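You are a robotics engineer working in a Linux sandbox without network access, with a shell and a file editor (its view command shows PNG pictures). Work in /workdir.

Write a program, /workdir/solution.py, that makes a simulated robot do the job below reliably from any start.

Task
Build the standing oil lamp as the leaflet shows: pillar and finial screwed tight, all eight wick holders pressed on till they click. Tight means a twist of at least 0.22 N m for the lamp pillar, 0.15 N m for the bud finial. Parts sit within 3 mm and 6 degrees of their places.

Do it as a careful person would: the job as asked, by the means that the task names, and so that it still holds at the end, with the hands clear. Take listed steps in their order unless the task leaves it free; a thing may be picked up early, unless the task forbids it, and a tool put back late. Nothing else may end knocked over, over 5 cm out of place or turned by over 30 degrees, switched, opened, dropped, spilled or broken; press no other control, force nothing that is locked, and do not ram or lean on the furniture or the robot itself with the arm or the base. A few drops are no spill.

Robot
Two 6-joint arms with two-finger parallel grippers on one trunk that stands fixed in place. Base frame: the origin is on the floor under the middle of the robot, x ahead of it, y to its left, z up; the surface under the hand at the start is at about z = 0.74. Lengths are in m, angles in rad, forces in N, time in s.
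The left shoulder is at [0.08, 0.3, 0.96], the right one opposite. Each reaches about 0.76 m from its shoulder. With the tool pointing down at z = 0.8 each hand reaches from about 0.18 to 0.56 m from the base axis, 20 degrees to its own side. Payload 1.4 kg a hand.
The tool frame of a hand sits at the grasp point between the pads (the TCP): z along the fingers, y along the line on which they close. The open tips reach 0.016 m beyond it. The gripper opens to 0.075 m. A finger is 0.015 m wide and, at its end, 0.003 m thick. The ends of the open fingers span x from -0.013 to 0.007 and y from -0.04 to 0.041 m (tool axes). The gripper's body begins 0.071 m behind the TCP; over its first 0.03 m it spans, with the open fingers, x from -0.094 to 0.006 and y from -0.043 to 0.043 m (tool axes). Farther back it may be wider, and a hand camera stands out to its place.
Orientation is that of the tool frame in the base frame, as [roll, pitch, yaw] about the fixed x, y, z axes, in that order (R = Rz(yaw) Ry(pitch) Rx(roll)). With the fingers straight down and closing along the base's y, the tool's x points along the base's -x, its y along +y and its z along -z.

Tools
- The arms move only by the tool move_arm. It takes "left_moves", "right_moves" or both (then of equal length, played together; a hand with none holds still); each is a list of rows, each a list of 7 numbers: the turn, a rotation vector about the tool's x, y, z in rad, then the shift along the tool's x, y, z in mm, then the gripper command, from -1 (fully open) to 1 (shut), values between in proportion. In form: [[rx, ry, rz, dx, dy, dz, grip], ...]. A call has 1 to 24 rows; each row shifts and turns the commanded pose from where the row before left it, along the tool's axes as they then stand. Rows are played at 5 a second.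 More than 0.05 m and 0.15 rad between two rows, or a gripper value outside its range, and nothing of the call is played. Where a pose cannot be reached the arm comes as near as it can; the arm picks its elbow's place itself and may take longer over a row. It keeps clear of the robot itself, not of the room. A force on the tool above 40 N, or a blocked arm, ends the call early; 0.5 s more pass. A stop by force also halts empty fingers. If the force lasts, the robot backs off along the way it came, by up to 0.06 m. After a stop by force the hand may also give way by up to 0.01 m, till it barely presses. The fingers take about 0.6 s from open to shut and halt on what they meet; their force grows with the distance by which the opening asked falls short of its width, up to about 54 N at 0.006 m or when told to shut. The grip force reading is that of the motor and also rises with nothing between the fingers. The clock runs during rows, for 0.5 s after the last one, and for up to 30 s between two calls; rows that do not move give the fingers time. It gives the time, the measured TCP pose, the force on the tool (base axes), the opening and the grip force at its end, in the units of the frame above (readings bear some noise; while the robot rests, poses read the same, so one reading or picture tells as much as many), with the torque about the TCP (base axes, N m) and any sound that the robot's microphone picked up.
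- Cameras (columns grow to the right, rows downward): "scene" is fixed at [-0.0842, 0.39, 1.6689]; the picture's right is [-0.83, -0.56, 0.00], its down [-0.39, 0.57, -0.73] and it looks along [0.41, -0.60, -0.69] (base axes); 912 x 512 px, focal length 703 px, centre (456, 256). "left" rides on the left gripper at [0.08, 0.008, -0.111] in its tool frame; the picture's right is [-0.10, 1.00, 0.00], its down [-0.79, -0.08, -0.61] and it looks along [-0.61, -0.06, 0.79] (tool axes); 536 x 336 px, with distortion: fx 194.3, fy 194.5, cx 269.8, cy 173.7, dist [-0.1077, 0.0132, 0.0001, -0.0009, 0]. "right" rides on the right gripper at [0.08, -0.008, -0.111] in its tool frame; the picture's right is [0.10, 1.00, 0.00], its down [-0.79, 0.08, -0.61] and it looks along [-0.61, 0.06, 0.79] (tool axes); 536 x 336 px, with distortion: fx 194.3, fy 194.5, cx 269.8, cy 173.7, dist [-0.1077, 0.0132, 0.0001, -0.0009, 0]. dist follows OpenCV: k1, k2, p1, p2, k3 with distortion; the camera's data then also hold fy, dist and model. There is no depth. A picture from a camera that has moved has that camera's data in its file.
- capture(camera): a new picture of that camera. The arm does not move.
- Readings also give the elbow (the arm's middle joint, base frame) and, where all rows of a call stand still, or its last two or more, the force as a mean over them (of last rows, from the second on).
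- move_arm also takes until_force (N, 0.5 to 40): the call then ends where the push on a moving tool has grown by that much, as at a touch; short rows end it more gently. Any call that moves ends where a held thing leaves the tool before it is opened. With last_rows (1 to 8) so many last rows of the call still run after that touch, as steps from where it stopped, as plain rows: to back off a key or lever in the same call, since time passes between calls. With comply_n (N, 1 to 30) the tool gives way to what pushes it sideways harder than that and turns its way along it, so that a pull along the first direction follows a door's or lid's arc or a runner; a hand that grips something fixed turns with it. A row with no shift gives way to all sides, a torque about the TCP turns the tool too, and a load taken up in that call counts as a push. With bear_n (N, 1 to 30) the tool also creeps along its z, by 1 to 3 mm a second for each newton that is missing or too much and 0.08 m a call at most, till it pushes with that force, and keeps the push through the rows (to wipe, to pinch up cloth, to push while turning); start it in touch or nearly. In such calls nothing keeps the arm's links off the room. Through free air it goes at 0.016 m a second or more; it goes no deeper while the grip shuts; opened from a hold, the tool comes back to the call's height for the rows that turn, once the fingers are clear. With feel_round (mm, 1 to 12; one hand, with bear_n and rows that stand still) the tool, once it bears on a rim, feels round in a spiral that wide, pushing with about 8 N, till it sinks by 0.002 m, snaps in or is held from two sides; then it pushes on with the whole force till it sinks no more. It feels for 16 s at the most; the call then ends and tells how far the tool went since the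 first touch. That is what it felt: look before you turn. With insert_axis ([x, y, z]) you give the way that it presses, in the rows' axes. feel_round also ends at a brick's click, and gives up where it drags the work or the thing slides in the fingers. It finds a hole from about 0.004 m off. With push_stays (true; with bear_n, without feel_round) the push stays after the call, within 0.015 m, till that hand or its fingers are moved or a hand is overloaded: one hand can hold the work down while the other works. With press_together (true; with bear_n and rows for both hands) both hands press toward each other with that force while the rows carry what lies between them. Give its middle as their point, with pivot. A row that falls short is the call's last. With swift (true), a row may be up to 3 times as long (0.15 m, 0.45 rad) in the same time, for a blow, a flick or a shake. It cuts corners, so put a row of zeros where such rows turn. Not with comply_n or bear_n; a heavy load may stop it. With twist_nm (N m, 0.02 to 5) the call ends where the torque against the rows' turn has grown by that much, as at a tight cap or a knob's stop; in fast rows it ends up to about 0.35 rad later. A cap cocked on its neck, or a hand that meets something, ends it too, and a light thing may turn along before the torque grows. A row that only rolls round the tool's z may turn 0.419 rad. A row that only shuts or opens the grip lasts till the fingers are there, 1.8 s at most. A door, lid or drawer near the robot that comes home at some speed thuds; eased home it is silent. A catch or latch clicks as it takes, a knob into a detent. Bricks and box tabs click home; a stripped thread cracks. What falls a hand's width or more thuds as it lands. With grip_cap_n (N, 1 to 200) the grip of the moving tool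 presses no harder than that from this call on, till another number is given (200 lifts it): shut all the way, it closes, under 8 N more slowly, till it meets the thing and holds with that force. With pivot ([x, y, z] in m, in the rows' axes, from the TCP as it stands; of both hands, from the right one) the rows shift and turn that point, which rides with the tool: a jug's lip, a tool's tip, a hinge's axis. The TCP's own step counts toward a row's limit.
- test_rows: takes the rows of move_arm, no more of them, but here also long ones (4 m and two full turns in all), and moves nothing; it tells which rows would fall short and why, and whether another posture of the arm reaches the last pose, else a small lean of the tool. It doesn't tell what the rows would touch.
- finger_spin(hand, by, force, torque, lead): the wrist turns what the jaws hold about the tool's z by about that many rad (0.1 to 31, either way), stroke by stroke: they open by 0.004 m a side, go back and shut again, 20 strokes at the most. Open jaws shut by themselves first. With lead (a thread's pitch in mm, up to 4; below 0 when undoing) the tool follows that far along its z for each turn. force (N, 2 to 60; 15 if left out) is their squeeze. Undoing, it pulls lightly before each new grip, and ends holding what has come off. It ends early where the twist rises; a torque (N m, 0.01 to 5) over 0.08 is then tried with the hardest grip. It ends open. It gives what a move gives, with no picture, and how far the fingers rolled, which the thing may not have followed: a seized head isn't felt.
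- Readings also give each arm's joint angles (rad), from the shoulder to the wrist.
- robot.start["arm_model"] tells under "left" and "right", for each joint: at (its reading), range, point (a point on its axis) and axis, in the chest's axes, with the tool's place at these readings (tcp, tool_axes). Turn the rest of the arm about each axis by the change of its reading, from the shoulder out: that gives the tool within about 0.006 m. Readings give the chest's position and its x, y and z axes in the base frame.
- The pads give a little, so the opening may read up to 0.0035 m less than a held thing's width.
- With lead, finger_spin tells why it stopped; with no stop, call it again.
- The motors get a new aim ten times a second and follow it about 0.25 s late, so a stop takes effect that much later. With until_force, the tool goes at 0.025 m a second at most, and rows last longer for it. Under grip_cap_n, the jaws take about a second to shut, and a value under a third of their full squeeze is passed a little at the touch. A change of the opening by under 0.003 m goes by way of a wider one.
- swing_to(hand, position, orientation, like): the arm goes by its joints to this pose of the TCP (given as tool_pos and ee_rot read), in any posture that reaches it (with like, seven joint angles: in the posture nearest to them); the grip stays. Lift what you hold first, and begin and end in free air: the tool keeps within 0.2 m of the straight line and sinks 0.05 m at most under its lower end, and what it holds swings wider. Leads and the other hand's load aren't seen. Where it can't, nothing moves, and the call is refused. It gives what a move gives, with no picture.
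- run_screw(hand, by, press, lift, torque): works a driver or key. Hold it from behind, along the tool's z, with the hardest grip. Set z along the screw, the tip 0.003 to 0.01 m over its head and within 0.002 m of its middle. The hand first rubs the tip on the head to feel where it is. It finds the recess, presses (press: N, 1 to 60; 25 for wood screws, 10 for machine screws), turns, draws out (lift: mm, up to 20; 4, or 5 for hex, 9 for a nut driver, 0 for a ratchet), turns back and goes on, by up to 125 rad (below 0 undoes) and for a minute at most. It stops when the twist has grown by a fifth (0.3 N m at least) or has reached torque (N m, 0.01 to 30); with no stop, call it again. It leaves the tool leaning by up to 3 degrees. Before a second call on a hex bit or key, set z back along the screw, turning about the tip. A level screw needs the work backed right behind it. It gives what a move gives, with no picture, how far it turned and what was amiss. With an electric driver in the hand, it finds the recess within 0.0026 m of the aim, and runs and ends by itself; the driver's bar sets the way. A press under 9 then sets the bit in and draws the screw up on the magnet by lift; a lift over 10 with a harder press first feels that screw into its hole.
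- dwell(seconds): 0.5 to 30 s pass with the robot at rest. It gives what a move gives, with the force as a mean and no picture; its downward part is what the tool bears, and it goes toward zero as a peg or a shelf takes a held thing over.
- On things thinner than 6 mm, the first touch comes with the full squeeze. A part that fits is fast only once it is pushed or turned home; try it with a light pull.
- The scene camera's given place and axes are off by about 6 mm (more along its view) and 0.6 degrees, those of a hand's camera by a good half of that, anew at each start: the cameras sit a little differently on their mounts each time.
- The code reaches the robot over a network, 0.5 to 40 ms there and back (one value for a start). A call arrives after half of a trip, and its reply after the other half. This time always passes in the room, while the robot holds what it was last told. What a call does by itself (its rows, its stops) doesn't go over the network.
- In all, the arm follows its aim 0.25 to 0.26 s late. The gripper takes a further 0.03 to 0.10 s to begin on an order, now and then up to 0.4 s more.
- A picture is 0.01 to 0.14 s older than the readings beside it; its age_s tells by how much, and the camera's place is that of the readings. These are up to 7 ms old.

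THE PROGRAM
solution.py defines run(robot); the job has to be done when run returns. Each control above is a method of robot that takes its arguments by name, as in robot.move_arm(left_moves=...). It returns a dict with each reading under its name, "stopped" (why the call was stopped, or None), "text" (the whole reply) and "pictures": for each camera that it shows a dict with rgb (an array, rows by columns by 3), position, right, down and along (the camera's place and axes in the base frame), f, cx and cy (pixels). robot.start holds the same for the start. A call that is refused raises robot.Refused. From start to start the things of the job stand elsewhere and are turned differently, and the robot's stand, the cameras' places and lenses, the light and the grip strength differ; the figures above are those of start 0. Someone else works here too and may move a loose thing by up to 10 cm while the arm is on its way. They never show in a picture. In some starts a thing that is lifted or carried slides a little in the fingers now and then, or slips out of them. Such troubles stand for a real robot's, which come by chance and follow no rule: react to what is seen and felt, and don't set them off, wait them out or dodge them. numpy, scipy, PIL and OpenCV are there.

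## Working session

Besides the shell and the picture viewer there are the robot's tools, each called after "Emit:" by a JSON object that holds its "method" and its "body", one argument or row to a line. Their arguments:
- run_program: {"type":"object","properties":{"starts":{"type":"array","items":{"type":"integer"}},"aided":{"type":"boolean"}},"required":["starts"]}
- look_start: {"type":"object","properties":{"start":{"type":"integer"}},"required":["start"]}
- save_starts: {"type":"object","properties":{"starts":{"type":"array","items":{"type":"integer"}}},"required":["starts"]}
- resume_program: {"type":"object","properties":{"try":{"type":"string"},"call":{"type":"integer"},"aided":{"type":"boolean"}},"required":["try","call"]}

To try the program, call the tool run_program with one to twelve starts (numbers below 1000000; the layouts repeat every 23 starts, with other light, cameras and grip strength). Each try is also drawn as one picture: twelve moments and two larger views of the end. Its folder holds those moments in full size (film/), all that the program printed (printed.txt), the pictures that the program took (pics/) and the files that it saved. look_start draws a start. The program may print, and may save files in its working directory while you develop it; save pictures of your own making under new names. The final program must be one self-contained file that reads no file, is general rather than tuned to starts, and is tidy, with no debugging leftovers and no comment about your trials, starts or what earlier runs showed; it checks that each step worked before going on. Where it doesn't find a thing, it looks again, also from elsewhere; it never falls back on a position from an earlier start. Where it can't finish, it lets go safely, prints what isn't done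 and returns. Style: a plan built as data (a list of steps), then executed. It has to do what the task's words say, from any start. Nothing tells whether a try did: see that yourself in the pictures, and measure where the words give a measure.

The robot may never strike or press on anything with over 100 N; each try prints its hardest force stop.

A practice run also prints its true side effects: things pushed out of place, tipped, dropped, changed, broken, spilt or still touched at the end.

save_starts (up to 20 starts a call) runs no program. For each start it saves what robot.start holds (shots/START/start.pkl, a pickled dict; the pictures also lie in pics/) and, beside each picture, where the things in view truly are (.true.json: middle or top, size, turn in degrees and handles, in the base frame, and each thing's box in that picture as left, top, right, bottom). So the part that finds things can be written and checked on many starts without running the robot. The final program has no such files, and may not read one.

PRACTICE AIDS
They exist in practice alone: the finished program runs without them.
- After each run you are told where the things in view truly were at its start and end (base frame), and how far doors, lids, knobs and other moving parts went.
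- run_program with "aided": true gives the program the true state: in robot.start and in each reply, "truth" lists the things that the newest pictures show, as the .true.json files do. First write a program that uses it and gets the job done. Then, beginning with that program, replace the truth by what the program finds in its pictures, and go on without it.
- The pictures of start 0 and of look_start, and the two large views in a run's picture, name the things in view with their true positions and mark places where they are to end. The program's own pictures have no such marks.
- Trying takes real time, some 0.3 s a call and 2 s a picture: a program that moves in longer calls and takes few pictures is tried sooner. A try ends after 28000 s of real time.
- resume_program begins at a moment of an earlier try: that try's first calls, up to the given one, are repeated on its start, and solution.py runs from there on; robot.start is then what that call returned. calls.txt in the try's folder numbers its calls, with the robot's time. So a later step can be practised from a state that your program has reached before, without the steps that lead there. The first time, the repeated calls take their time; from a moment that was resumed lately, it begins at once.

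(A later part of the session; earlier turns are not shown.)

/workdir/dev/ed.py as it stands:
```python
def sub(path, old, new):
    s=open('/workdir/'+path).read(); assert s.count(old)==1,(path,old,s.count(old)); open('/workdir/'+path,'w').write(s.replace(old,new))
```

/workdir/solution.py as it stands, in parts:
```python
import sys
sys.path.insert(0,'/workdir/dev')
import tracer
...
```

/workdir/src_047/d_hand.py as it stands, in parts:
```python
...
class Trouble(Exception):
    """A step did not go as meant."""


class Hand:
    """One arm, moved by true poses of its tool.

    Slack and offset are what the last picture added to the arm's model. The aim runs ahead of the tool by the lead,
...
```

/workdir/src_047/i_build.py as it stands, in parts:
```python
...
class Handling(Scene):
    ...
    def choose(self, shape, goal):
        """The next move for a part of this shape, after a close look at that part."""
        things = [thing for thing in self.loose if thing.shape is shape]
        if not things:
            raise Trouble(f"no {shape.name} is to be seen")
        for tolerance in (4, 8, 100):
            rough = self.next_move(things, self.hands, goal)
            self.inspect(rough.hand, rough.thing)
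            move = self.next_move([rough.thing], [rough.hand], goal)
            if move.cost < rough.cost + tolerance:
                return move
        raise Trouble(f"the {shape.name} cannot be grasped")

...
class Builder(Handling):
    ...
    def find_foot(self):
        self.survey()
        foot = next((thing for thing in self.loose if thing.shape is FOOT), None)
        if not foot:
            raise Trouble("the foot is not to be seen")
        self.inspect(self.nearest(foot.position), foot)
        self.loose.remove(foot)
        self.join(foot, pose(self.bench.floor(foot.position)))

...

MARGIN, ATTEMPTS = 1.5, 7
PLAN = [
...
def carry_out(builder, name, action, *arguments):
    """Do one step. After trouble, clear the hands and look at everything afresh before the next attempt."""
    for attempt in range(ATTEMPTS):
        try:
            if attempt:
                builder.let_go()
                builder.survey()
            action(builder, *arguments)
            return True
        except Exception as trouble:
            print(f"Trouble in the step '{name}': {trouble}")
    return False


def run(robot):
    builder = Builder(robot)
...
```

Emit:
{"method": "run_program", "body": {
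  "starts": [242,244,246,247,251,252]
}}

```text
start 242: the program ran to its end; ended at 2746 s after 1974 calls; force stops 0; side effects: none; picture: runs/047_start242/film.png
truly, at the start (base frame, m): oil lamp foot middle [0.429, -0.3, 0.797], turned 80.0 degrees; drip plate middle [0.277, -0.62, 0.752], turned 87.0 degrees; pot-shaped knop middle [0.307, -0.087, 0.755], turned 25.0 degrees; ribbed ring middle [0.252, 0.0, 0.749], turned -114.0 degrees; five-beaked oil dish middle [0.442, -0.111, 0.752], turned -82.0 degrees; lamp baluster middle [0.445, 0.046, 0.756], turned -42.0 degrees; three-beaked oil dish middle [0.455, -0.699, 0.751], turned 90.0 degrees; lamp pillar middle [0.505, -0.563, 0.804], turned -169.0 degrees; bud finial middle [0.289, -0.48, 0.764], turned -176.0 degrees; wick holder middle [0.515, -0.438, 0.755], turned -83.0 degrees; wick holder middle [0.208, -0.1, 0.755], turned -61.0 degrees; wick holder middle [0.25, -0.168, 0.755], turned -70.0 degrees; wick holder middle [0.404, -0.487, 0.755], turned -146.0 degrees; wick holder middle [0.334, -0.476, 0.755], turned -163.0 degrees; wick holder middle [0.244, -0.094, 0.755], turned 42.0 degrees; wick holder middle [0.254, -0.255, 0.767], turned 148.0 degrees
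truly, at the end (base frame, m): oil lamp foot middle [0.429, -0.301, 0.797], turned 80.0 degrees; drip plate middle [0.429, -0.301, 0.784], turned -141.0 degrees; pot-shaped knop middle [0.429, -0.301, 0.811], turned -101.0 degrees; ribbed ring middle [0.429, -0.301, 0.835], turned 150.0 degrees; five-beaked oil dish middle [0.423, -0.303, 0.896], turned -66.0 degrees; lamp baluster middle [0.429, -0.3, 0.924], turned -102.0 degrees; three-beaked oil dish middle [0.434, -0.296, 0.951], turned 129.0 degrees; lamp pillar middle [0.429, -0.301, 0.908], turned -146.0 degrees; bud finial middle [0.429, -0.301, 0.986], turned -92.0 degrees; wick holder middle [0.398, -0.268, 0.904], turned -118.0 degrees; wick holder middle [0.433, -0.327, 0.96], turned 147.0 degrees; wick holder middle [0.45, -0.284, 0.961], turned -128.0 degrees; wick holder middle [0.473, -0.31, 0.903], turned -136.0 degrees; wick holder middle [0.451, -0.262, 0.903], turned -153.0 degrees; wick holder middle [0.404, -0.291, 0.96], turned 52.0 degrees; wick holder middle [0.388, -0.319, 0.904], turned -102.0 degrees
2 slide the knop on TROUBLE the knop is not where it was call 165
9 press holder 4 on the five-beaked dish TROUBLE the wick holder slipped out of the fingers call 903
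17 screw the finial tight TROUBLE the finial slipped out of the fingers call 1541
done 1974 calls 3257 s, cpu 477

start 244: the program ran to its end; ended at 2578 s after 1892 calls; force stops 0; side effects: none; picture: runs/047_start244/film.png
truly, at the start (base frame, m): oil lamp foot middle [0.553, -0.14, 0.797], turned -82.0 degrees; drip plate middle [0.521, -0.306, 0.752], turned -70.0 degrees; pot-shaped knop middle [0.355, 0.013, 0.755], turned 168.0 degrees; ribbed ring middle [0.486, 0.193, 0.749], turned 36.0 degrees; five-beaked oil dish middle [0.528, 0.03, 0.752], turned -90.0 degrees; lamp baluster middle [0.359, 0.083, 0.756], turned 167.0 degrees; three-beaked oil dish middle [0.568, -0.509, 0.751], turned 91.0 degrees; lamp pillar middle [0.379, -0.295, 0.804], turned 159.0 degrees; bud finial middle [0.319, -0.289, 0.764], turned -84.0 degrees; wick holder middle [0.509, 0.134, 0.755], turned 163.0 degrees; wick holder middle [0.305, -0.137, 0.755], turned 5.0 degrees; wick holder middle [0.586, -0.424, 0.755], turned 7.0 degrees; wick holder middle [0.358, -0.401, 0.755], turned -105.0 degrees; wick holder middle [0.397, -0.098, 0.767], turned 157.0 degrees; wick holder middle [0.322, -0.354, 0.755], turned 134.0 degrees; wick holder middle [0.31, -0.2, 0.755], turned 60.0 degrees
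truly, at the end (base frame, m): oil lamp foot middle [0.554, -0.14, 0.797], turned -82.0 degrees; drip plate middle [0.554, -0.14, 0.784], turned -81.0 degrees; pot-shaped knop middle [0.553, -0.14, 0.811], turned 108.0 degrees; ribbed ring middle [0.553, -0.139, 0.835], turned 43.0 degrees; five-beaked oil dish middle [0.548, -0.137, 0.896], turned -113.0 degrees; three-beaked oil dish middle [0.56, -0.138, 0.951], turned 103.0 degrees; lamp pillar middle [0.554, -0.14, 0.908], turned -155.0 degrees; bud finial middle [0.554, -0.14, 0.986], turned -151.0 degrees; wick holder middle [0.535, -0.12, 0.96], turned 82.0 degrees; wick holder middle [0.524, -0.173, 0.904], turned 80.0 degrees; wick holder middle [0.598, -0.13, 0.904], turned -81.0 degrees; wick holder middle [0.545, -0.166, 0.96], turned 124.0 degrees; wick holder middle [0.577, -0.178, 0.903], turned -12.0 degrees; wick holder middle [0.58, -0.134, 0.959], turned -17.0 degrees
5 slide the five-beaked dish on TROUBLE the five-beaked dish slipped out of the fingers call 702
done 1892 calls 3100 s, cpu 253

start 246: the program ran to its end; ended at 3602 s after 2753 calls; force stops 0; side effects: ol wick6 on the floor; picture: runs/047_start246/film.png
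truly, at the start (base frame, m): oil lamp foot middle [0.551, -0.3, 0.797], turned -97.0 degrees; drip plate middle [0.555, -0.453, 0.752], turned -167.0 degrees; pot-shaped knop middle [0.35, -0.154, 0.755], turned -68.0 degrees; ribbed ring middle [0.416, -0.059, 0.749], turned 147.0 degrees; five-beaked oil dish middle [0.543, -0.054, 0.752], turned 179.0 degrees; lamp baluster middle [0.378, 0.041, 0.756], turned -86.0 degrees; three-beaked oil dish middle [0.444, -0.611, 0.751], turned -138.0 degrees; lamp pillar middle [0.385, -0.483, 0.804], turned -150.0 degrees; bud finial middle [0.338, -0.561, 0.764], turned -18.0 degrees; wick holder middle [0.307, -0.519, 0.755], turned -154.0 degrees; wick holder middle [0.462, -0.405, 0.755], turned 130.0 degrees; wick holder middle [0.379, -0.422, 0.755], turned 41.0 degrees; wick holder middle [0.571, -0.564, 0.755], turned 177.0 degrees; wick holder middle [0.336, -0.46, 0.755], turned 151.0 degrees; wick holder middle [0.322, -0.299, 0.755], turned 15.0 degrees; wick holder middle [0.494, -0.15, 0.755], turned -132.0 degrees
truly, at the end (base frame, m): oil lamp foot middle [0.551, -0.3, 0.797], turned -97.0 degrees; drip plate middle [0.552, -0.3, 0.784], turned -166.0 degrees; pot-shaped knop middle [0.551, -0.3, 0.811], turned -139.0 degrees; ribbed ring middle [0.551, -0.3, 0.835], turned 148.0 degrees; five-beaked oil dish middle [0.556, -0.294, 0.896], turned 143.0 degrees; lamp baluster middle [0.552, -0.3, 0.924], turned -132.0 degrees; three-beaked oil dish middle [0.547, -0.294, 0.951], turned -139.0 degrees; lamp pillar middle [0.551, -0.3, 0.908], turned -117.0 degrees; bud finial middle [0.338, -0.561, 0.764], turned -18.0 degrees; wick holder middle [0.526, -0.263, 0.904], turned -153.0 degrees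; wick holder middle [0.551, -0.345, 0.904], turned 147.0 degrees; wick holder middle [0.508, -0.313, 0.904], turned -122.0 degrees; wick holder middle [0.594, -0.314, 0.904], turned 160.0 degrees; wick holder middle [0.578, -0.294, 0.96], turned -14.0 degrees; wick holder middle [0.543, -0.325, 0.96], turned 161.0 degrees; wick holder board middle [0.393, -0.3, 0.748], turned -90.0 degrees
3 slide the ribbed ring on TROUBLE the ribbed ring is not where it was call 238
3 slide the ribbed ring on TROUBLE the ribbed ring slipped out of the fingers call 337
5 slide the five-beaked dish on TROUBLE the five-beaked dish slipped out of the fingers call 768
15 press holder 3 on the three-beaked dish TROUBLE no wick holder is to be seen call 1788
15 press holder 3 on the three-beaked dish TROUBLE no wick holder is to be seen call 2032
15 press holder 3 on the three-beaked dish TROUBLE no wick holder is to be seen call 2273
15 press holder 3 on the three-beaked dish TROUBLE no wick holder is to be seen call 2511
15 press holder 3 on the three-beaked dish TROUBLE no wick holder is to be seen call 2753

start 247: the program ran to its end; ended at 3462 s after 2314 calls; force stops 0; side effects: none; picture: runs/047_start247/film.png
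truly, at the start (base frame, m): oil lamp foot middle [0.441, -0.249, 0.797], turned -81.0 degrees; drip plate middle [0.458, -0.4, 0.752], turned -97.0 degrees; pot-shaped knop middle [0.318, -0.079, 0.755], turned 76.0 degrees; ribbed ring middle [0.282, 0.03, 0.749], turned 86.0 degrees; five-beaked oil dish middle [0.433, -0.074, 0.752], turned -90.0 degrees; lamp baluster middle [0.364, 0.053, 0.756], turned -132.0 degrees; three-beaked oil dish middle [0.555, -0.578, 0.751], turned 81.0 degrees; lamp pillar middle [0.336, -0.494, 0.804], turned -117.0 degrees; bud finial middle [0.337, -0.594, 0.764], turned 39.0 degrees; wick holder middle [0.238, -0.281, 0.755], turned -86.0 degrees; wick holder middle [0.205, -0.208, 0.755], turned 86.0 degrees; wick holder middle [0.324, -0.284, 0.767], turned 47.0 degrees; wick holder middle [0.278, -0.37, 0.755], turned 29.0 degrees; wick holder middle [0.328, -0.25, 0.767], turned 156.0 degrees; wick holder middle [0.246, -0.489, 0.755], turned 22.0 degrees; wick holder middle [0.226, -0.396, 0.755], turned -113.0 degrees
truly, at the end (base frame, m): oil lamp foot middle [0.464, -0.218, 0.797], turned -81.0 degrees; drip plate middle [0.464, -0.218, 0.784], turned -98.0 degrees; pot-shaped knop middle [0.464, -0.218, 0.811], turned 88.0 degrees; ribbed ring middle [0.463, -0.217, 0.835], turned 2.0 degrees; five-beaked oil dish middle [0.458, -0.221, 0.896], turned -54.0 degrees; lamp baluster middle [0.464, -0.218, 0.924], turned 179.0 degrees; three-beaked oil dish middle [0.468, -0.213, 0.951], turned 137.0 degrees; lamp pillar middle [0.464, -0.218, 0.908], turned -88.0 degrees; bud finial middle [0.464, -0.218, 0.986], turned 77.0 degrees; wick holder middle [0.426, -0.244, 0.904], turned -96.0 degrees; wick holder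 middle [0.508, -0.218, 0.904], turned 155.0 degrees; wick holder middle [0.476, -0.26, 0.904], turned 79.0 degrees; wick holder middle [0.472, -0.243, 0.96], turned -12.0 degrees; wick holder board middle [0.288, -0.251, 0.748], turned -87.0 degrees
0 find the foot TROUBLE the foot is not where it was call 81
14 press holder 2 on the three-beaked dish TROUBLE something stands where nothing stood call 1369
15 press holder 3 on the three-beaked dish TROUBLE the fingers did not close on the part call 1520
15 press holder 3 on the three-beaked dish TROUBLE the wick holder is not where it was call 1807
done 2314 calls 4233 s, cpu 849

start 251: the program ran to its end; ended at 2756 s after 1950 calls; force stops 0; side effects: none; picture: runs/047_start251/film.png
truly, at the start (base frame, m): oil lamp foot middle [0.561, -0.365, 0.797], turned -87.0 degrees; drip plate middle [0.55, -0.505, 0.752], turned -90.0 degrees; pot-shaped knop middle [0.358, -0.183, 0.755], turned -109.0 degrees; ribbed ring middle [0.434, -0.084, 0.749], turned -5.0 degrees; five-beaked oil dish middle [0.553, -0.167, 0.752], turned -93.0 degrees; lamp baluster middle [0.317, -0.264, 0.756], turned -77.0 degrees; three-beaked oil dish middle [0.55, -0.697, 0.751], turned 54.0 degrees; lamp pillar middle [0.401, -0.502, 0.804], turned 76.0 degrees; bud finial middle [0.344, -0.617, 0.764], turned -141.0 degrees; wick holder middle [0.445, 0.024, 0.755], turned -178.0 degrees; wick holder middle [0.338, -0.544, 0.755], turned -72.0 degrees; wick holder middle [0.319, -0.458, 0.755], turned -155.0 degrees; wick holder middle [0.431, -0.194, 0.755], turned 4.0 degrees; wick holder middle [0.525, -0.027, 0.755], turned -154.0 degrees; wick holder middle [0.307, -0.572, 0.755], turned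 -129.0 degrees; wick holder middle [0.336, -0.491, 0.755], turned -75.0 degrees
truly, at the end (base frame, m): oil lamp foot middle [0.544, -0.317, 0.797], turned -88.0 degrees; drip plate middle [0.545, -0.317, 0.784], turned -66.0 degrees; pot-shaped knop middle [0.545, -0.316, 0.811], turned -73.0 degrees; ribbed ring middle [0.544, -0.316, 0.835], turned -66.0 degrees; five-beaked oil dish middle [0.54, -0.311, 0.896], turned -146.0 degrees; lamp baluster middle [0.544, -0.317, 0.924], turned -174.0 degrees; three-beaked oil dish middle [0.55, -0.313, 0.951], turned 117.0 degrees; lamp pillar middle [0.544, -0.317, 0.908], turned 96.0 degrees; bud finial middle [0.544, -0.317, 0.986], turned -124.0 degrees; wick holder middle [0.518, -0.279, 0.904], turned 85.0 degrees; wick holder middle [0.571, -0.281, 0.904], turned -74.0 degrees; wick holder middle [0.521, -0.302, 0.96], turned 131.0 degrees; wick holder middle [0.586, -0.332, 0.904], turned -20.0 degrees; wick holder middle [0.5, -0.329, 0.904], turned -179.0 degrees; wick holder middle [0.542, -0.361, 0.903], turned -68.0 degrees; wick holder middle [0.568, -0.304, 0.96], turned 11.0 degrees
0 find the foot TROUBLE the foot is not where it was call 79
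5 slide the five-beaked dish on TROUBLE the five-beaked dish slipped out of the fingers call 703
5 slide the five-beaked dish on TROUBLE the five-beaked dish slipped out of the fingers call 802
done 1950 calls 3319 s, cpu 345

start 252: the program ran to its end; ended at 2529 s after 1753 calls; force stops 0; side effects: none; picture: runs/047_start252/film.png
truly, at the start (base frame, m): oil lamp foot middle [0.528, -0.042, 0.797], turned -84.0 degrees; drip plate middle [0.578, -0.275, 0.752], turned 1.0 degrees; pot-shaped knop middle [0.354, 0.097, 0.755], turned 33.0 degrees; ribbed ring middle [0.438, 0.275, 0.749], turned 6.0 degrees; five-beaked oil dish middle [0.48, 0.145, 0.752], turned -93.0 degrees; lamp baluster middle [0.521, 0.291, 0.756], turned -179.0 degrees; three-beaked oil dish middle [0.428, -0.41, 0.751], turned 177.0 degrees; lamp pillar middle [0.395, -0.316, 0.804], turned -17.0 degrees; bud finial middle [0.503, -0.17, 0.764], turned 23.0 degrees; wick holder middle [0.366, 0.242, 0.755], turned -101.0 degrees; wick holder middle [0.402, -0.184, 0.755], turned 97.0 degrees; wick holder middle [0.574, -0.163, 0.755], turned -168.0 degrees; wick holder middle [0.322, -0.256, 0.755], turned 146.0 degrees; wick holder middle [0.35, -0.206, 0.755], turned -34.0 degrees; wick holder middle [0.325, -0.168, 0.755], turned 70.0 degrees; wick holder middle [0.314, -0.089, 0.755], turned -169.0 degrees
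truly, at the end (base frame, m): oil lamp foot middle [0.529, -0.042, 0.797], turned -84.0 degrees; drip plate middle [0.529, -0.042, 0.784], turned 25.0 degrees; pot-shaped knop middle [0.53, -0.041, 0.811], turned 8.0 degrees; ribbed ring middle [0.53, -0.041, 0.835], turned -116.0 degrees; five-beaked oil dish middle [0.523, -0.04, 0.896], turned -102.0 degrees; lamp baluster middle [0.53, -0.041, 0.924], turned 168.0 degrees; three-beaked oil dish middle [0.524, -0.038, 0.951], turned -126.0 degrees; lamp pillar middle [0.529, -0.042, 0.908], turned 57.0 degrees; bud finial middle [0.529, -0.042, 0.986], turned -19.0 degrees; wick holder middle [0.57, -0.024, 0.904], turned -77.0 degrees; wick holder middle [0.559, -0.075, 0.903], turned 130.0 degrees; wick holder middle [0.526, -0.069, 0.96], turned -100.0 degrees; wick holder middle [0.485, -0.032, 0.903], turned 48.0 degrees; wick holder middle [0.507, -0.081, 0.904], turned 49.0 degrees; wick holder middle [0.507, -0.026, 0.96], turned 80.0 degrees; wick holder middle [0.525, 0.003, 0.904], turned -141.0 degrees
done 1753 calls 3101 s, cpu 239
```

```bash
cd /workdir; nproc; for r in 022 024 030 031 036 037 040 043 044 047; do echo -n "$r n=$(ls -d runs/${r}_* | wc -l): "; for f in runs/${r}_*/log.txt; do awk '$1+0>0 && $1<=120 {a=$1;b=$2} $1+0>0 {c=$1;d=$2} END{printf "%d/%d,%d/%d  ",b,a,d,c}' $f; done; echo; done; grep -n "=====\|TROUBLE\|!!\|next_move" runs/047_start246/log.txt | cut -c1-190 | awk '$2<1800' | tail -60
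```

```text
2
022 n=1: 157/120,210/162  
024 n=8: 280/95,4286/3005  308/119,2931/1845  305/120,565/303  293/120,4150/2333  315/119,2524/1538  310/119,1538/907  303/119,2782/1595  290/118,2390/1505  
030 n=8: 281/76,281/76  303/80,303/80  286/79,286/79  297/80,297/80  306/120,351/149  280/80,280/80  318/120,448/218  298/79,298/79  
031 n=8: 321/117,3826/1967  307/120,4927/3118  348/120,3630/1887  326/119,2551/1621  337/113,3955/1924  334/120,3401/1749  328/120,3856/2112  314/119,2438/1491  
036 n=1: 138/119,224/285  
037 n=8: 268/106,268/106  281/107,281/107  266/101,266/101  267/105,267/105  276/119,295/153  274/105,274/105  256/78,256/78  286/119,290/127  
040 n=8: 299/115,3482/1586  309/119,3753/1723  303/120,4087/1956  289/120,3877/1885  307/119,3139/1761  307/120,4275/2549  292/118,3839/1872  309/118,4436/2147  
043 n=3: 212/119,215/122  184/84,184/84  216/118,220/121  
044 n=4: 210/116,298/207  216/120,749/620  213/120,275/182  212/120,310/225  
047 n=6: 284/116,3257/1974  274/115,3100/1892  271/120,3512/2753  289/120,4233/2314  283/120,3319/1950  280/116,3101/1753  
1:   0    0 ===== 0 find the foot
55:  79  235 ===== 1 slide the drip plate on
57:  79  236  next_move([drip p@[ 563.2 -437.3  740. ]/0] [R L] .) -> Move(final R drip p@[ 563.2 -437.3  740. ]/0 c1.9 tilt20) 
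64:  87  244  next_move([drip p@[ 563.9 -437.6  740. ]/-0] [R] .) -> Move(final R drip p@[ 563.9 -437.6  740. ]/-0 c1.9 tilt20) 
102: 156  303 ===== 2 slide the knop on
104: 156  304  next_move([knop@[ 353.2 -146.   740. ]/0] [R L] .) -> Move(final R knop@[ 353.2 -146.   740. ]/0 c0.9 tilt20) 
111: 162  314  next_move([knop@[ 353.7 -146.6  740. ]/-0] [R] .) -> Move(final R knop@[ 353.7 -146.6  740. ]/-0 c0.9 tilt20) 
147: 230  387 ===== 3 slide the ribbed ring on
149: 230  388  next_move([ribbed@[416.7 -50.  740. ]/0] [R L] .) -> Move(final R ribbed@[416.7 -50.  740. ]/0 c1.7 tilt20) 
156: 238  398 TROUBLE the ribbed ring is not where it was
207: 312  494  next_move([ribbed@[ 413.2 -124.8  740. ]/0] [R L] .) -> Move(final R ribbed@[ 413.2 -124.8  740. ]/0 c1.7 tilt20) 
214: 319  508  next_move([ribbed@[ 412.7 -124.7  740. ]/0] [R] .) -> Move(final R ribbed@[ 412.7 -124.7  740. ]/0 c1.7 tilt20) 
223: 337  526 TROUBLE the ribbed ring slipped out of the fingers
274: 408  603  next_move([ribbed@[ 417.2 -126.8  740. ]/0] [R L] .) -> Move(final R ribbed@[ 417.2 -126.8  740. ]/0 c1.7 tilt20) 
281: 415  617  next_move([ribbed@[ 416.3 -126.8  740. ]/0] [R] .) -> Move(final R ribbed@[ 416.3 -126.8  740. ]/0 c1.7 tilt20) 
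316: 473  676 ===== 4 screw the pillar tight
319: 473  677   next_move([pillar@[ 397.8 -472.8  740. ]/0] [R L] .) -> Move(final R pillar@[ 397.8 -472.8  740. ]/0 c0.3 tilt25) 
326: 482  686   next_move([pillar@[ 396.8 -472.6  740. ]/0] [R] .) -> Move(final R pillar@[ 396.8 -472.6  740. ]/0 c0.3 tilt25) 
448: 738 1131 ===== 5 slide the five-beaked dish on
450: 738 1132  next_move([five-b@[542.5 -45.  740. ]/22] [R L] .) -> Move(final R five-b@[542.5 -45.  740. ]/22 c2.2 tilt35) 
457: 745 1140  next_move([five-b@[542.8 -47.7 740. ]/18] [R] .) -> Move(final R five-b@[542.8 -47.7 740. ]/18 c2.2 tilt35) 
470: 766 1159   !! stopped in row 8 (right hand): the held thing left the tool; the commanded pose is now the measured one None
471: 767 1159   !! None thud
472: 768 1160 TROUBLE the five-beaked dish slipped out of the fingers
631:1014 1447  next_move([five-b@[548.  -74.8 740. ]/14] [R L] .) -> Move(final R five-b@[548.  -74.8 740. ]/14 c2.2 tilt35) 
638:1021 1460  next_move([five-b@[547.2 -74.9 740. ]/16] [R] .) -> Move(final R five-b@[547.2 -74.9 740. ]/16 c2.2 tilt35) 
677:1092 1535 ===== 6 press holder 1 on the five-beaked dish
679:1092 1539  next_move([wick h@[ 320. -510.  740.]/0 wick h@[ 389.5 -411.3  740. ]/0 wick h@[ 347.2 -450.8  740. ]/0 wick h@[ 329.3 -290.5  740. ]/0 ..] [R L] .) -> Move(final R wick h@[ 3
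686:1101 1551  next_move([wick h@[ 347.2 -450.2  740. ]/-0] [R] .) -> Move(final R wick h@[ 347.2 -450.2  740. ]/-0 c4.8 tilt40) 
716:1147 1600  !! None snap
725:1152 1605 ===== 7 press holder 2 on the five-beaked dish
727:1152 1609  next_move([wick h@[ 320. -510.  740.]/0 wick h@[ 389.5 -411.3  740. ]/0 wick h@[ 329.3 -290.5  740. ]/0 wick h@[ 362.7 -286.5  752. ]/0 ..] [R L] .) -> Move(final R wick h@[ 4
734:1159 1619  next_move([wick h@[ 470.9 -392.3  740. ]/-0] [R] .) -> Move(final R wick h@[ 470.9 -392.3  740. ]/-0 c3.6 tilt30) 
766:1209 1685  !! None snap
775:1215 1691 ===== 8 press holder 3 on the five-beaked dish
777:1215 1694  next_move([wick h@[ 320. -510.  740.]/0 wick h@[ 389.5 -411.3  740. ]/0 wick h@[ 329.3 -290.5  740. ]/0 wick h@[ 362.7 -286.5  752. ]/0 ..] [R L] .) -> Move(final R wick h@[ 3
784:1223 1706  next_move([wick h@[ 389.2 -412.3  740. ]/0] [R] .) -> Move(final R wick h@[ 389.2 -412.3  740. ]/0 c3.4 tilt20) 
815:1276 1773  !! None snap
824:1282 1779 ===== 9 press holder 4 on the five-beaked dish
826:1282 1782  next_move([wick h@[ 320. -510.  740.]/0 wick h@[ 329.3 -290.5  740. ]/0 wick h@[ 362.7 -286.5  752. ]/0 wick h@[ 584.8 -549.2  740. ]/0] [R L] .) -> Move(final R wick h@[ 320.
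833:1290 1791  next_move([wick h@[ 319.8 -509.9  740. ]/-0] [R] .) -> Move(final R wick h@[ 319.8 -509.9  740. ]/-0 c2.7 tilt25) 
```

View /workdir/runs/047_start246/film.png

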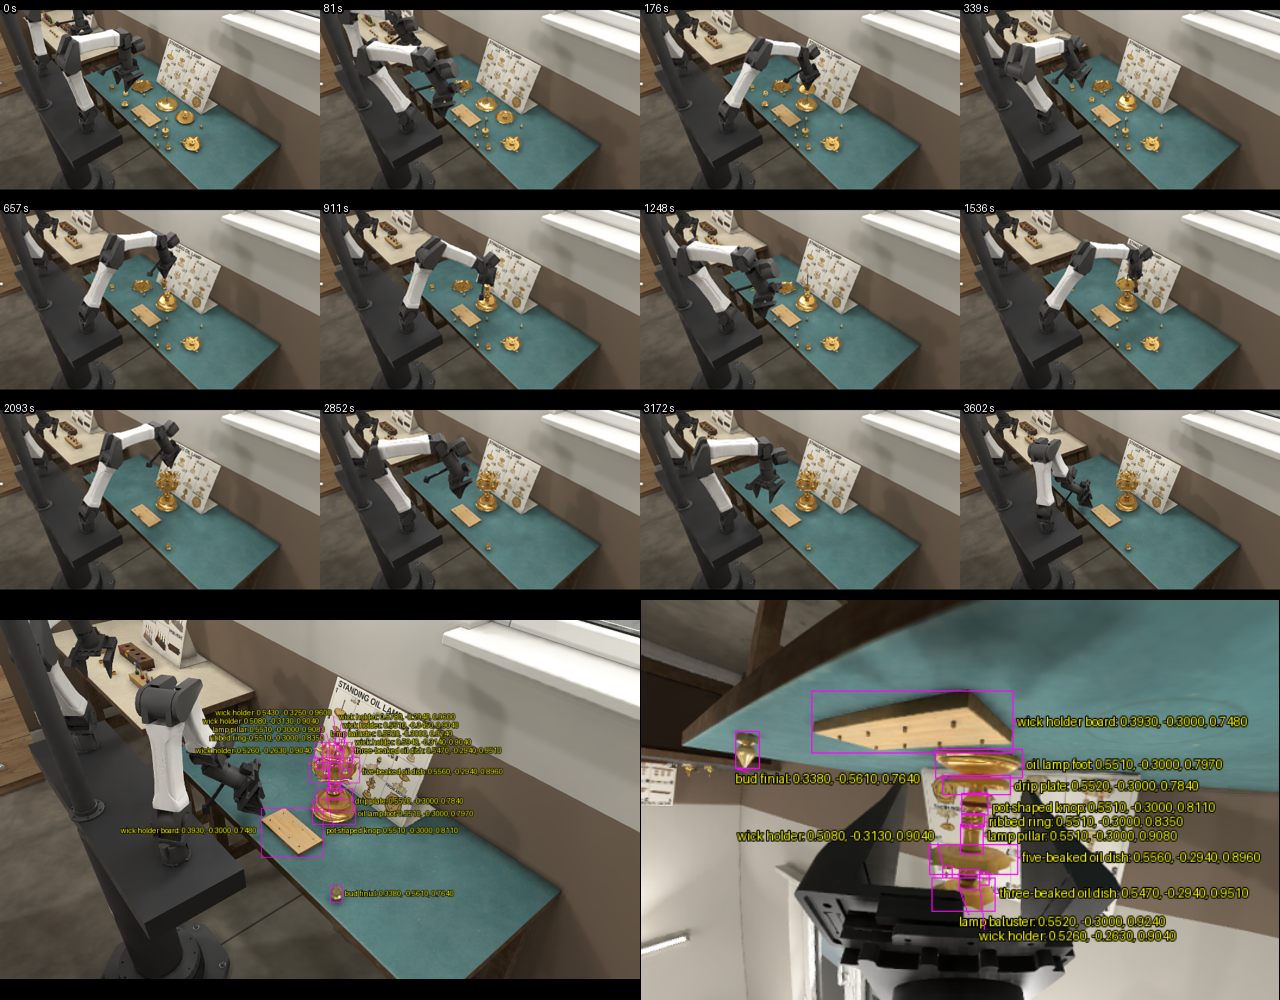

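```bash
cd /workdir && for s in 244 246 251 242; do echo "== $s"; grep -B9 "TROUBLE.*slipped" runs/047_start$s/log.txt | cut -c1-170 | grep -v "look(\|settle(" ; done | head -90; sed -n '/^76[0-8] /p' runs/047_start246/moves.txt | cut -c1-150; for s in 244 251; do grep -B3 "left the tool" runs/047_start$s/moves.txt | cut -c1-140; done
```

```text
== 244
 687 1091   fit five-b@[534.5  20.1 740. ]/35 1 [v687] share 0.91 d [-0.3  0.8 -0. ] r [-0.   0.  -0.1]
 695 1095   lower(T[530.2  17.2 762.9]/t35 0) -> 0.001989 miss [-0.1  0.3 -0.1 -1.5 -1.4 -2. ] F[1.3, 1.1, 0.0] 
 698 1098   shut(0.0254) -> None gap 24.4
 701 1101   fit five-b@[524.4  15.5 760. ]/34 1 [v701] share 0.61 d [-0.5  1.2  0.8] r [ 0.2 -0.1 -0.3]
 701 1101   fit five-b@[524.2  16.  760.2]/35 1 [v701] share 0.68 d [-0.2  0.4  0.3] r [ 0.1 -0.   0.3]
 701 1101 approach(R T[ 548.5 -149.2  986. ]/t0)
 702 1105 TROUBLE the five-beaked dish slipped out of the fingers
== 246
 319  508  next_move([ribbed@[ 412.7 -124.7  740. ]/0] [R] .) -> Move(final R ribbed@[ 412.7 -124.7  740. ]/0 c1.7 tilt20) 
 319  508  pick(Move(final R ribbed@[ 412.7 -124.7  740. ]/0 c1.7 tilt20))
 324  518   travel(. T[ 410.6 -127.   791. ]/t20) -> None miss [ 0.2 -0.2 -0.  -0.6  0.2 -0.1]
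 326  519   fit ribbed@[ 412.9 -124.7  740.1]/0 1 [v326] share 0.88 d [ 0.3 -0.   0.1] r [-0.  0.  0.]
 335  524   lower(T[ 410.9 -127.   761. ]/t20 0) -> 0.0003609 miss [ 0.1 -0.   0.1 -0.9 -0.2 -0.4] F[-0.9, -0.4, 0.5] 
 336  525   shut(0.0346) -> None gap 33.8
 337  526 TROUBLE the ribbed ring slipped out of the fingers
--
 760 1150   lower(T[538.  -49.  762.8]/t35 0) -> -0.0006574 miss [ 0.  -0.  -0.1 -0.6 -1.   0.7] F[-2.8, -1.8, 1.5] 
 761 1151   shut(0.0254) -> None gap 24.5
 764 1153   fit five-b@[531.1 -50.9 759.7]/19 1 [v764] share 0.77 d [-0.3  0.6 -0.1] r [ 0.2 -0.1  0.3]
 764 1154   fit five-b@[531.1 -50.8 759.7]/19 1 [v764] share 0.76 d [-0.   0.1 -0. ] r [ 0.1 -0.1  0.1]
 764 1154 approach(R T[ 557.2 -286.3  986. ]/t0)
 766 1159   !! stopped in row 8 (right hand): the held thing left the tool; the commanded pose is now the measured one None
 767 1159   !! None thud
 768 1160 TROUBLE the five-beaked dish slipped out of the fingers
== 251
 694 1126   lower(T[ 545.1 -173.1  763.5]/t25 0) -> -0.002146 miss [-0.  -0.2 -0.2  1.   0.8  2.1] F[4.3, 2.0, -0.5] 
 696 1127   shut(0.0254) -> None gap 24.5
 699 1130   fit five-b@[ 542.7 -175.7  766.6]/32 1 [v699] share 0.72 d [ 0.6  0.5 -0. ] r [ 0.   0.2 -0.2]
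 699 1130   fit five-b@[ 542.9 -175.6  766.7]/32 1 [v699] share 0.75 d [0.2 0.1 0.1] r [-0.   0.1  0. ]
 699 1130 approach(R T[ 529.3 -323.4  986. ]/t0)
 701 1135   !! stopped in row 4 (right hand): the held thing left the tool; the commanded pose is now the measured one None
 703 1135 TROUBLE the five-beaked dish slipped out of the fingers
--
 784 1240  next_move([five-b@[ 532.  -173.8  740. ]/33] [R] .) -> Move(final R five-b@[ 532.  -173.8  740. ]/33 c1.9 tilt25) 
 784 1240  pick(Move(final R five-b@[ 532.  -173.8  740. ]/33 c1.9 tilt25))
 789 1245   travel(. T[ 529.6 -170.8  793.7]/t25) -> None miss [ 0.3  0.7  0.5 -1.9  0.4 -1.7]
 791 1247   fit five-b@[ 532.8 -173.6  739.8]/33 1 [v791] share 0.90 d [ 0.8  0.2 -0.2] r [-0.   0.  -0.2]
 800 1253   lower(T[ 530.4 -170.6  763.5]/t25 0) -> -2.333e-05 miss [ 0.4  0.2  0.5 -0.2  0.   0. ] F[-0.1, -0.7, 0.7] 
 801 1254   shut(0.0254) -> None gap 24.5
 802 1255 TROUBLE the five-beaked dish slipped out of the fingers
== 242
 887 1390   fit wick h@[245.9 -94.  740.1]/-0 1 [v887] share 0.84 d [-0.6 -0.1  0.1] r [ 0. -0.  0.]
 895 1393   lower(T[246.4 -95.5 762. ]/t10 0) -> 6.423e-05 miss [-0.1 -0.1 -0.1  0.1 -0.6 -0.1] F[-0.4, -0.3, 1.1] 
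 896 1394   shut(0.0137) -> None gap 12.8
 899 1397   fit wick h@[245.  -92.5 765.8]/0 1 [v899] share 0.31 d [-0.3 -0.1 -4. ] r [ 0.  0. -0.]
 899 1397 approach(R T[ 397.7 -270.3  908. ]/t0)
 901 1401   !! stopped in row 8 (right hand): the held thing left the tool; the commanded pose is now the measured one None
 903 1401 TROUBLE the wick holder slipped out of the fingers
--
1523 2354   next_move([finial@[ 285.5 -479.5  740. ]/-0] [R] .) -> Move(final R finial@[ 285.5 -479.5  740. ]/-0 c0.5 tilt25) 
1523 2354   pick(Move(final R finial@[ 285.5 -479.5  740. ]/-0 c0.5 tilt25))
1529 2359    travel(. T[ 282.  -481.   803.2]/t25) -> None miss [-0.5  0.2 -0.5  0.6 -0.8  0.8]
1531 2360    fit finial@[ 285.8 -479.3  740.1]/-0 1 [v1531] share 0.87 d [0.2 0.2 0.1] r [ 0. -0. -0.]
1539 2364    lower(T[ 282.3 -480.8  773.2]/t25 0) -> 9.644e-05 miss [-0.3  0.5 -0.5 -0.7 -0.6 -0.1] F[-0.6, 0.5, 0.6] 
1540 2365    shut(0.026) -> None gap 24.2
1541 2365 TROUBLE the finial slipped out of the fingers
760 r 2 [537.7 -61.3 759.7] F [-2.8, -1.8, 1.5] T [-0.04, 0.02, 0.05] g35.5  
761 r 3 [537.8 -61.5 759.9] F [-2.0, -0.5, 1.8] T [0.03, 0.01, 0.04] g24.5  
762 r 4 [528.6 -66.5 780.7] F [1.4, 1.1, -6.3] T [0.0, -0.04, -0.04] g24.5  
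763 r 1 [528.3 -66.6 780.8] F [1.1, 1.4, -6.8] T [0.0, 0.0, -0.05] g24.5  
765 r 2 [536.3 -61.3 791.7] F [-5.5, -3.3, -4.1] T [0.02, -0.01, -0.02] g24.5  
766 r 18 [ 543.7 -137.1  911.8] F [-0.5, -0.3, -0.6] T [-0.07, 0.02, -0.03] g0.0 stopped in row 8 (right hand): the held thing left the tool; the comm
767 r 1 [ 546.7 -134.9  912.1] F [-1.0, -0.1, 0.1] T [0.0, 0.03, 0.01] g0.0  thud
768 r 1 [ 546.7 -134.9  912.1] F [-0.6, -1.3, 0.7] T [0.0, 0.04, -0.03] g0.0  
697 r 4 [ 551.3 -157.7  795.4] F [4.0, 0.9, -6.5] T [-0.01, -0.01, -0.02] g24.5  
698 r 1 [ 551.5 -157.9  795.7] F [-0.1, -0.1, -6.7] T [0.03, -0.04, -0.01] g24.5  
700 r 3 [ 545.8 -151.8  807.4] F [0.6, 0.2, -1.4] T [0.02, 0.0, 0.02] g26.2  
701 r 15 [ 540.4 -165.4  847.2] F [-0.3, -0.9, -0.1] T [-0.06, 0.04, 0.0] g0.0 stopped in row 4 (right hand): the held thing left the tool; 
```

```bash
cd /workdir && for s in 242 244 247 251 252; do echo -n "$s snaps $(grep -c snap runs/047_start$s/moves.txt) cracks $(grep -c crack runs/047_start$s/moves.txt); "; done; echo; cat > /tmp/e3.py <<'EOF'
import sys
sys.path.insert(0,'/workdir/dev')
from ed import sub
sub('src/d_hand.py','''    """A step did not go as meant."""
''','''    """A step did not go as meant."""


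class Missing(Trouble):
    """A part is nowhere to be seen."""
''')
sub('src/i_build.py','raise Trouble(f"no {shape.name} is to be seen")','raise Missing(f"no {shape.name} is to be seen")')
sub('src/i_build.py','raise Trouble("the foot is not to be seen")','raise Missing("the foot is not to be seen")')
sub('src/i_build.py','MARGIN, ATTEMPTS = 1.5, 7','MARGIN, ATTEMPTS, SEARCHES = 1.5, 7, 3')
sub('src/i_build.py','''    for attempt in range(ATTEMPTS):
        try:
''','''    searches = 0
    for attempt in range(ATTEMPTS):
        try:
''')
sub('src/i_build.py','''            print(f"Trouble in the step '{name}': {trouble}")
''','''            print(f"Trouble in the step '{name}': {trouble}")
            searches += isinstance(trouble, Missing)
        if searches == SEARCHES:
            break
''')
EOF
python3 /tmp/e3.py && python3 dev/build.py && head -32 solution.py && wc -l solution.py && awk 'length>120' solution.py | wc -l && grep -n "open(\|truth\|pickle\|sys\.\|import " solution.py; python3 -m pyflakes solution.py 2>&1 | head; cd /tmp && OMP_NUM_THREADS=1 timeout 60 python3 -c "
import importlib.util
s=importlib.util.spec_from_file_location('s','/workdir/solution.py'); m=importlib.util.module_from_spec(s); s.loader.exec_module(m); print(len(m.PLAN),m.Missing)"; cd /workdir; cp solution.py dev/sol_048.py; cp -r src src_048; tail -36 solution.py
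```

```text
242 snaps 8 cracks 0; 244 snaps 8 cracks 0; 247 snaps 8 cracks 0; 251 snaps 8 cracks 0; 252 snaps 8 cracks 0; 
2229 lines; longest 120
"""Builds the standing oil lamp with two arms, by their hand cameras and by touch.

The arms first look over the table; its grain calibrates their soft joints, and the parts are found by their
outlines. Then the steps of PLAN (at the end of this file) are carried out one by one. Each step checks its result;
after trouble the hands are cleared, the table is surveyed afresh, and the step is tried again.
"""

import contextlib
import cv2
import numpy as np
from scipy import ndimage
from scipy.linalg import block_diag
from scipy.optimize import linear_sum_assignment
from scipy.sparse.csgraph import dijkstra
from scipy.spatial import ConvexHull
from scipy.spatial.transform import Rotation

MM = 1e-3
DEG = np.pi / 180
TABLE_Z = 0.74
UP = np.array([0.0, 0.0, 1.0])


# ---------------------------------------------------------------- geometry

def rot(vector):
    return cv2.Rodrigues(np.asarray(vector, float))[0]


def rotvec(matrix):
    return Rotation.from_matrix(matrix[:3, :3]).as_rotvec()

2228 solution.py
0
8:import contextlib
9:import cv2
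10:import numpy as np
11:from scipy import ndimage
12:from scipy.linalg import block_diag
13:from scipy.optimize import linear_sum_assignment
14:from scipy.sparse.csgraph import dijkstra
15:from scipy.spatial import ConvexHull
16:from scipy.spatial.transform import Rotation
python3.13: No module named pyflakes
19 <class 's.Missing'>
    *[(f"press holder {k} on the three-beaked dish", Builder.press_holder, THREE_DISH, k) for k in range(1, 4)],
    ("bring the beaks in line", Builder.align_dishes),
    ("screw the finial tight", Builder.screw_on, FINIAL, 0.222, 6 * MM, (0.024, 0.026), 0.15 * MARGIN),
    ("take the hands away", Builder.park_hands),
]


def carry_out(builder, name, action, *arguments):
    """Do one step. After trouble, clear the hands and look at everything afresh before the next attempt."""
    searches = 0
    for attempt in range(ATTEMPTS):
        try:
            if attempt:
                builder.let_go()
                builder.survey()
            action(builder, *arguments)
            return True
        except Exception as trouble:
            print(f"Trouble in the step '{name}': {trouble}")
            searches += isinstance(trouble, Missing)
        if searches == SEARCHES:
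            break
    return False


def run(robot):
    builder = Builder(robot)
    for number, step in enumerate(PLAN):
        if not carry_out(builder, *step):
            try:
                builder.let_go()
            except Exception as trouble:
                print(f"The hands could not be cleared: {trouble}")
            print("Not done:", "; ".join(name for name, *_ in PLAN[number:]))
            return
    print("The lamp is built.")
```

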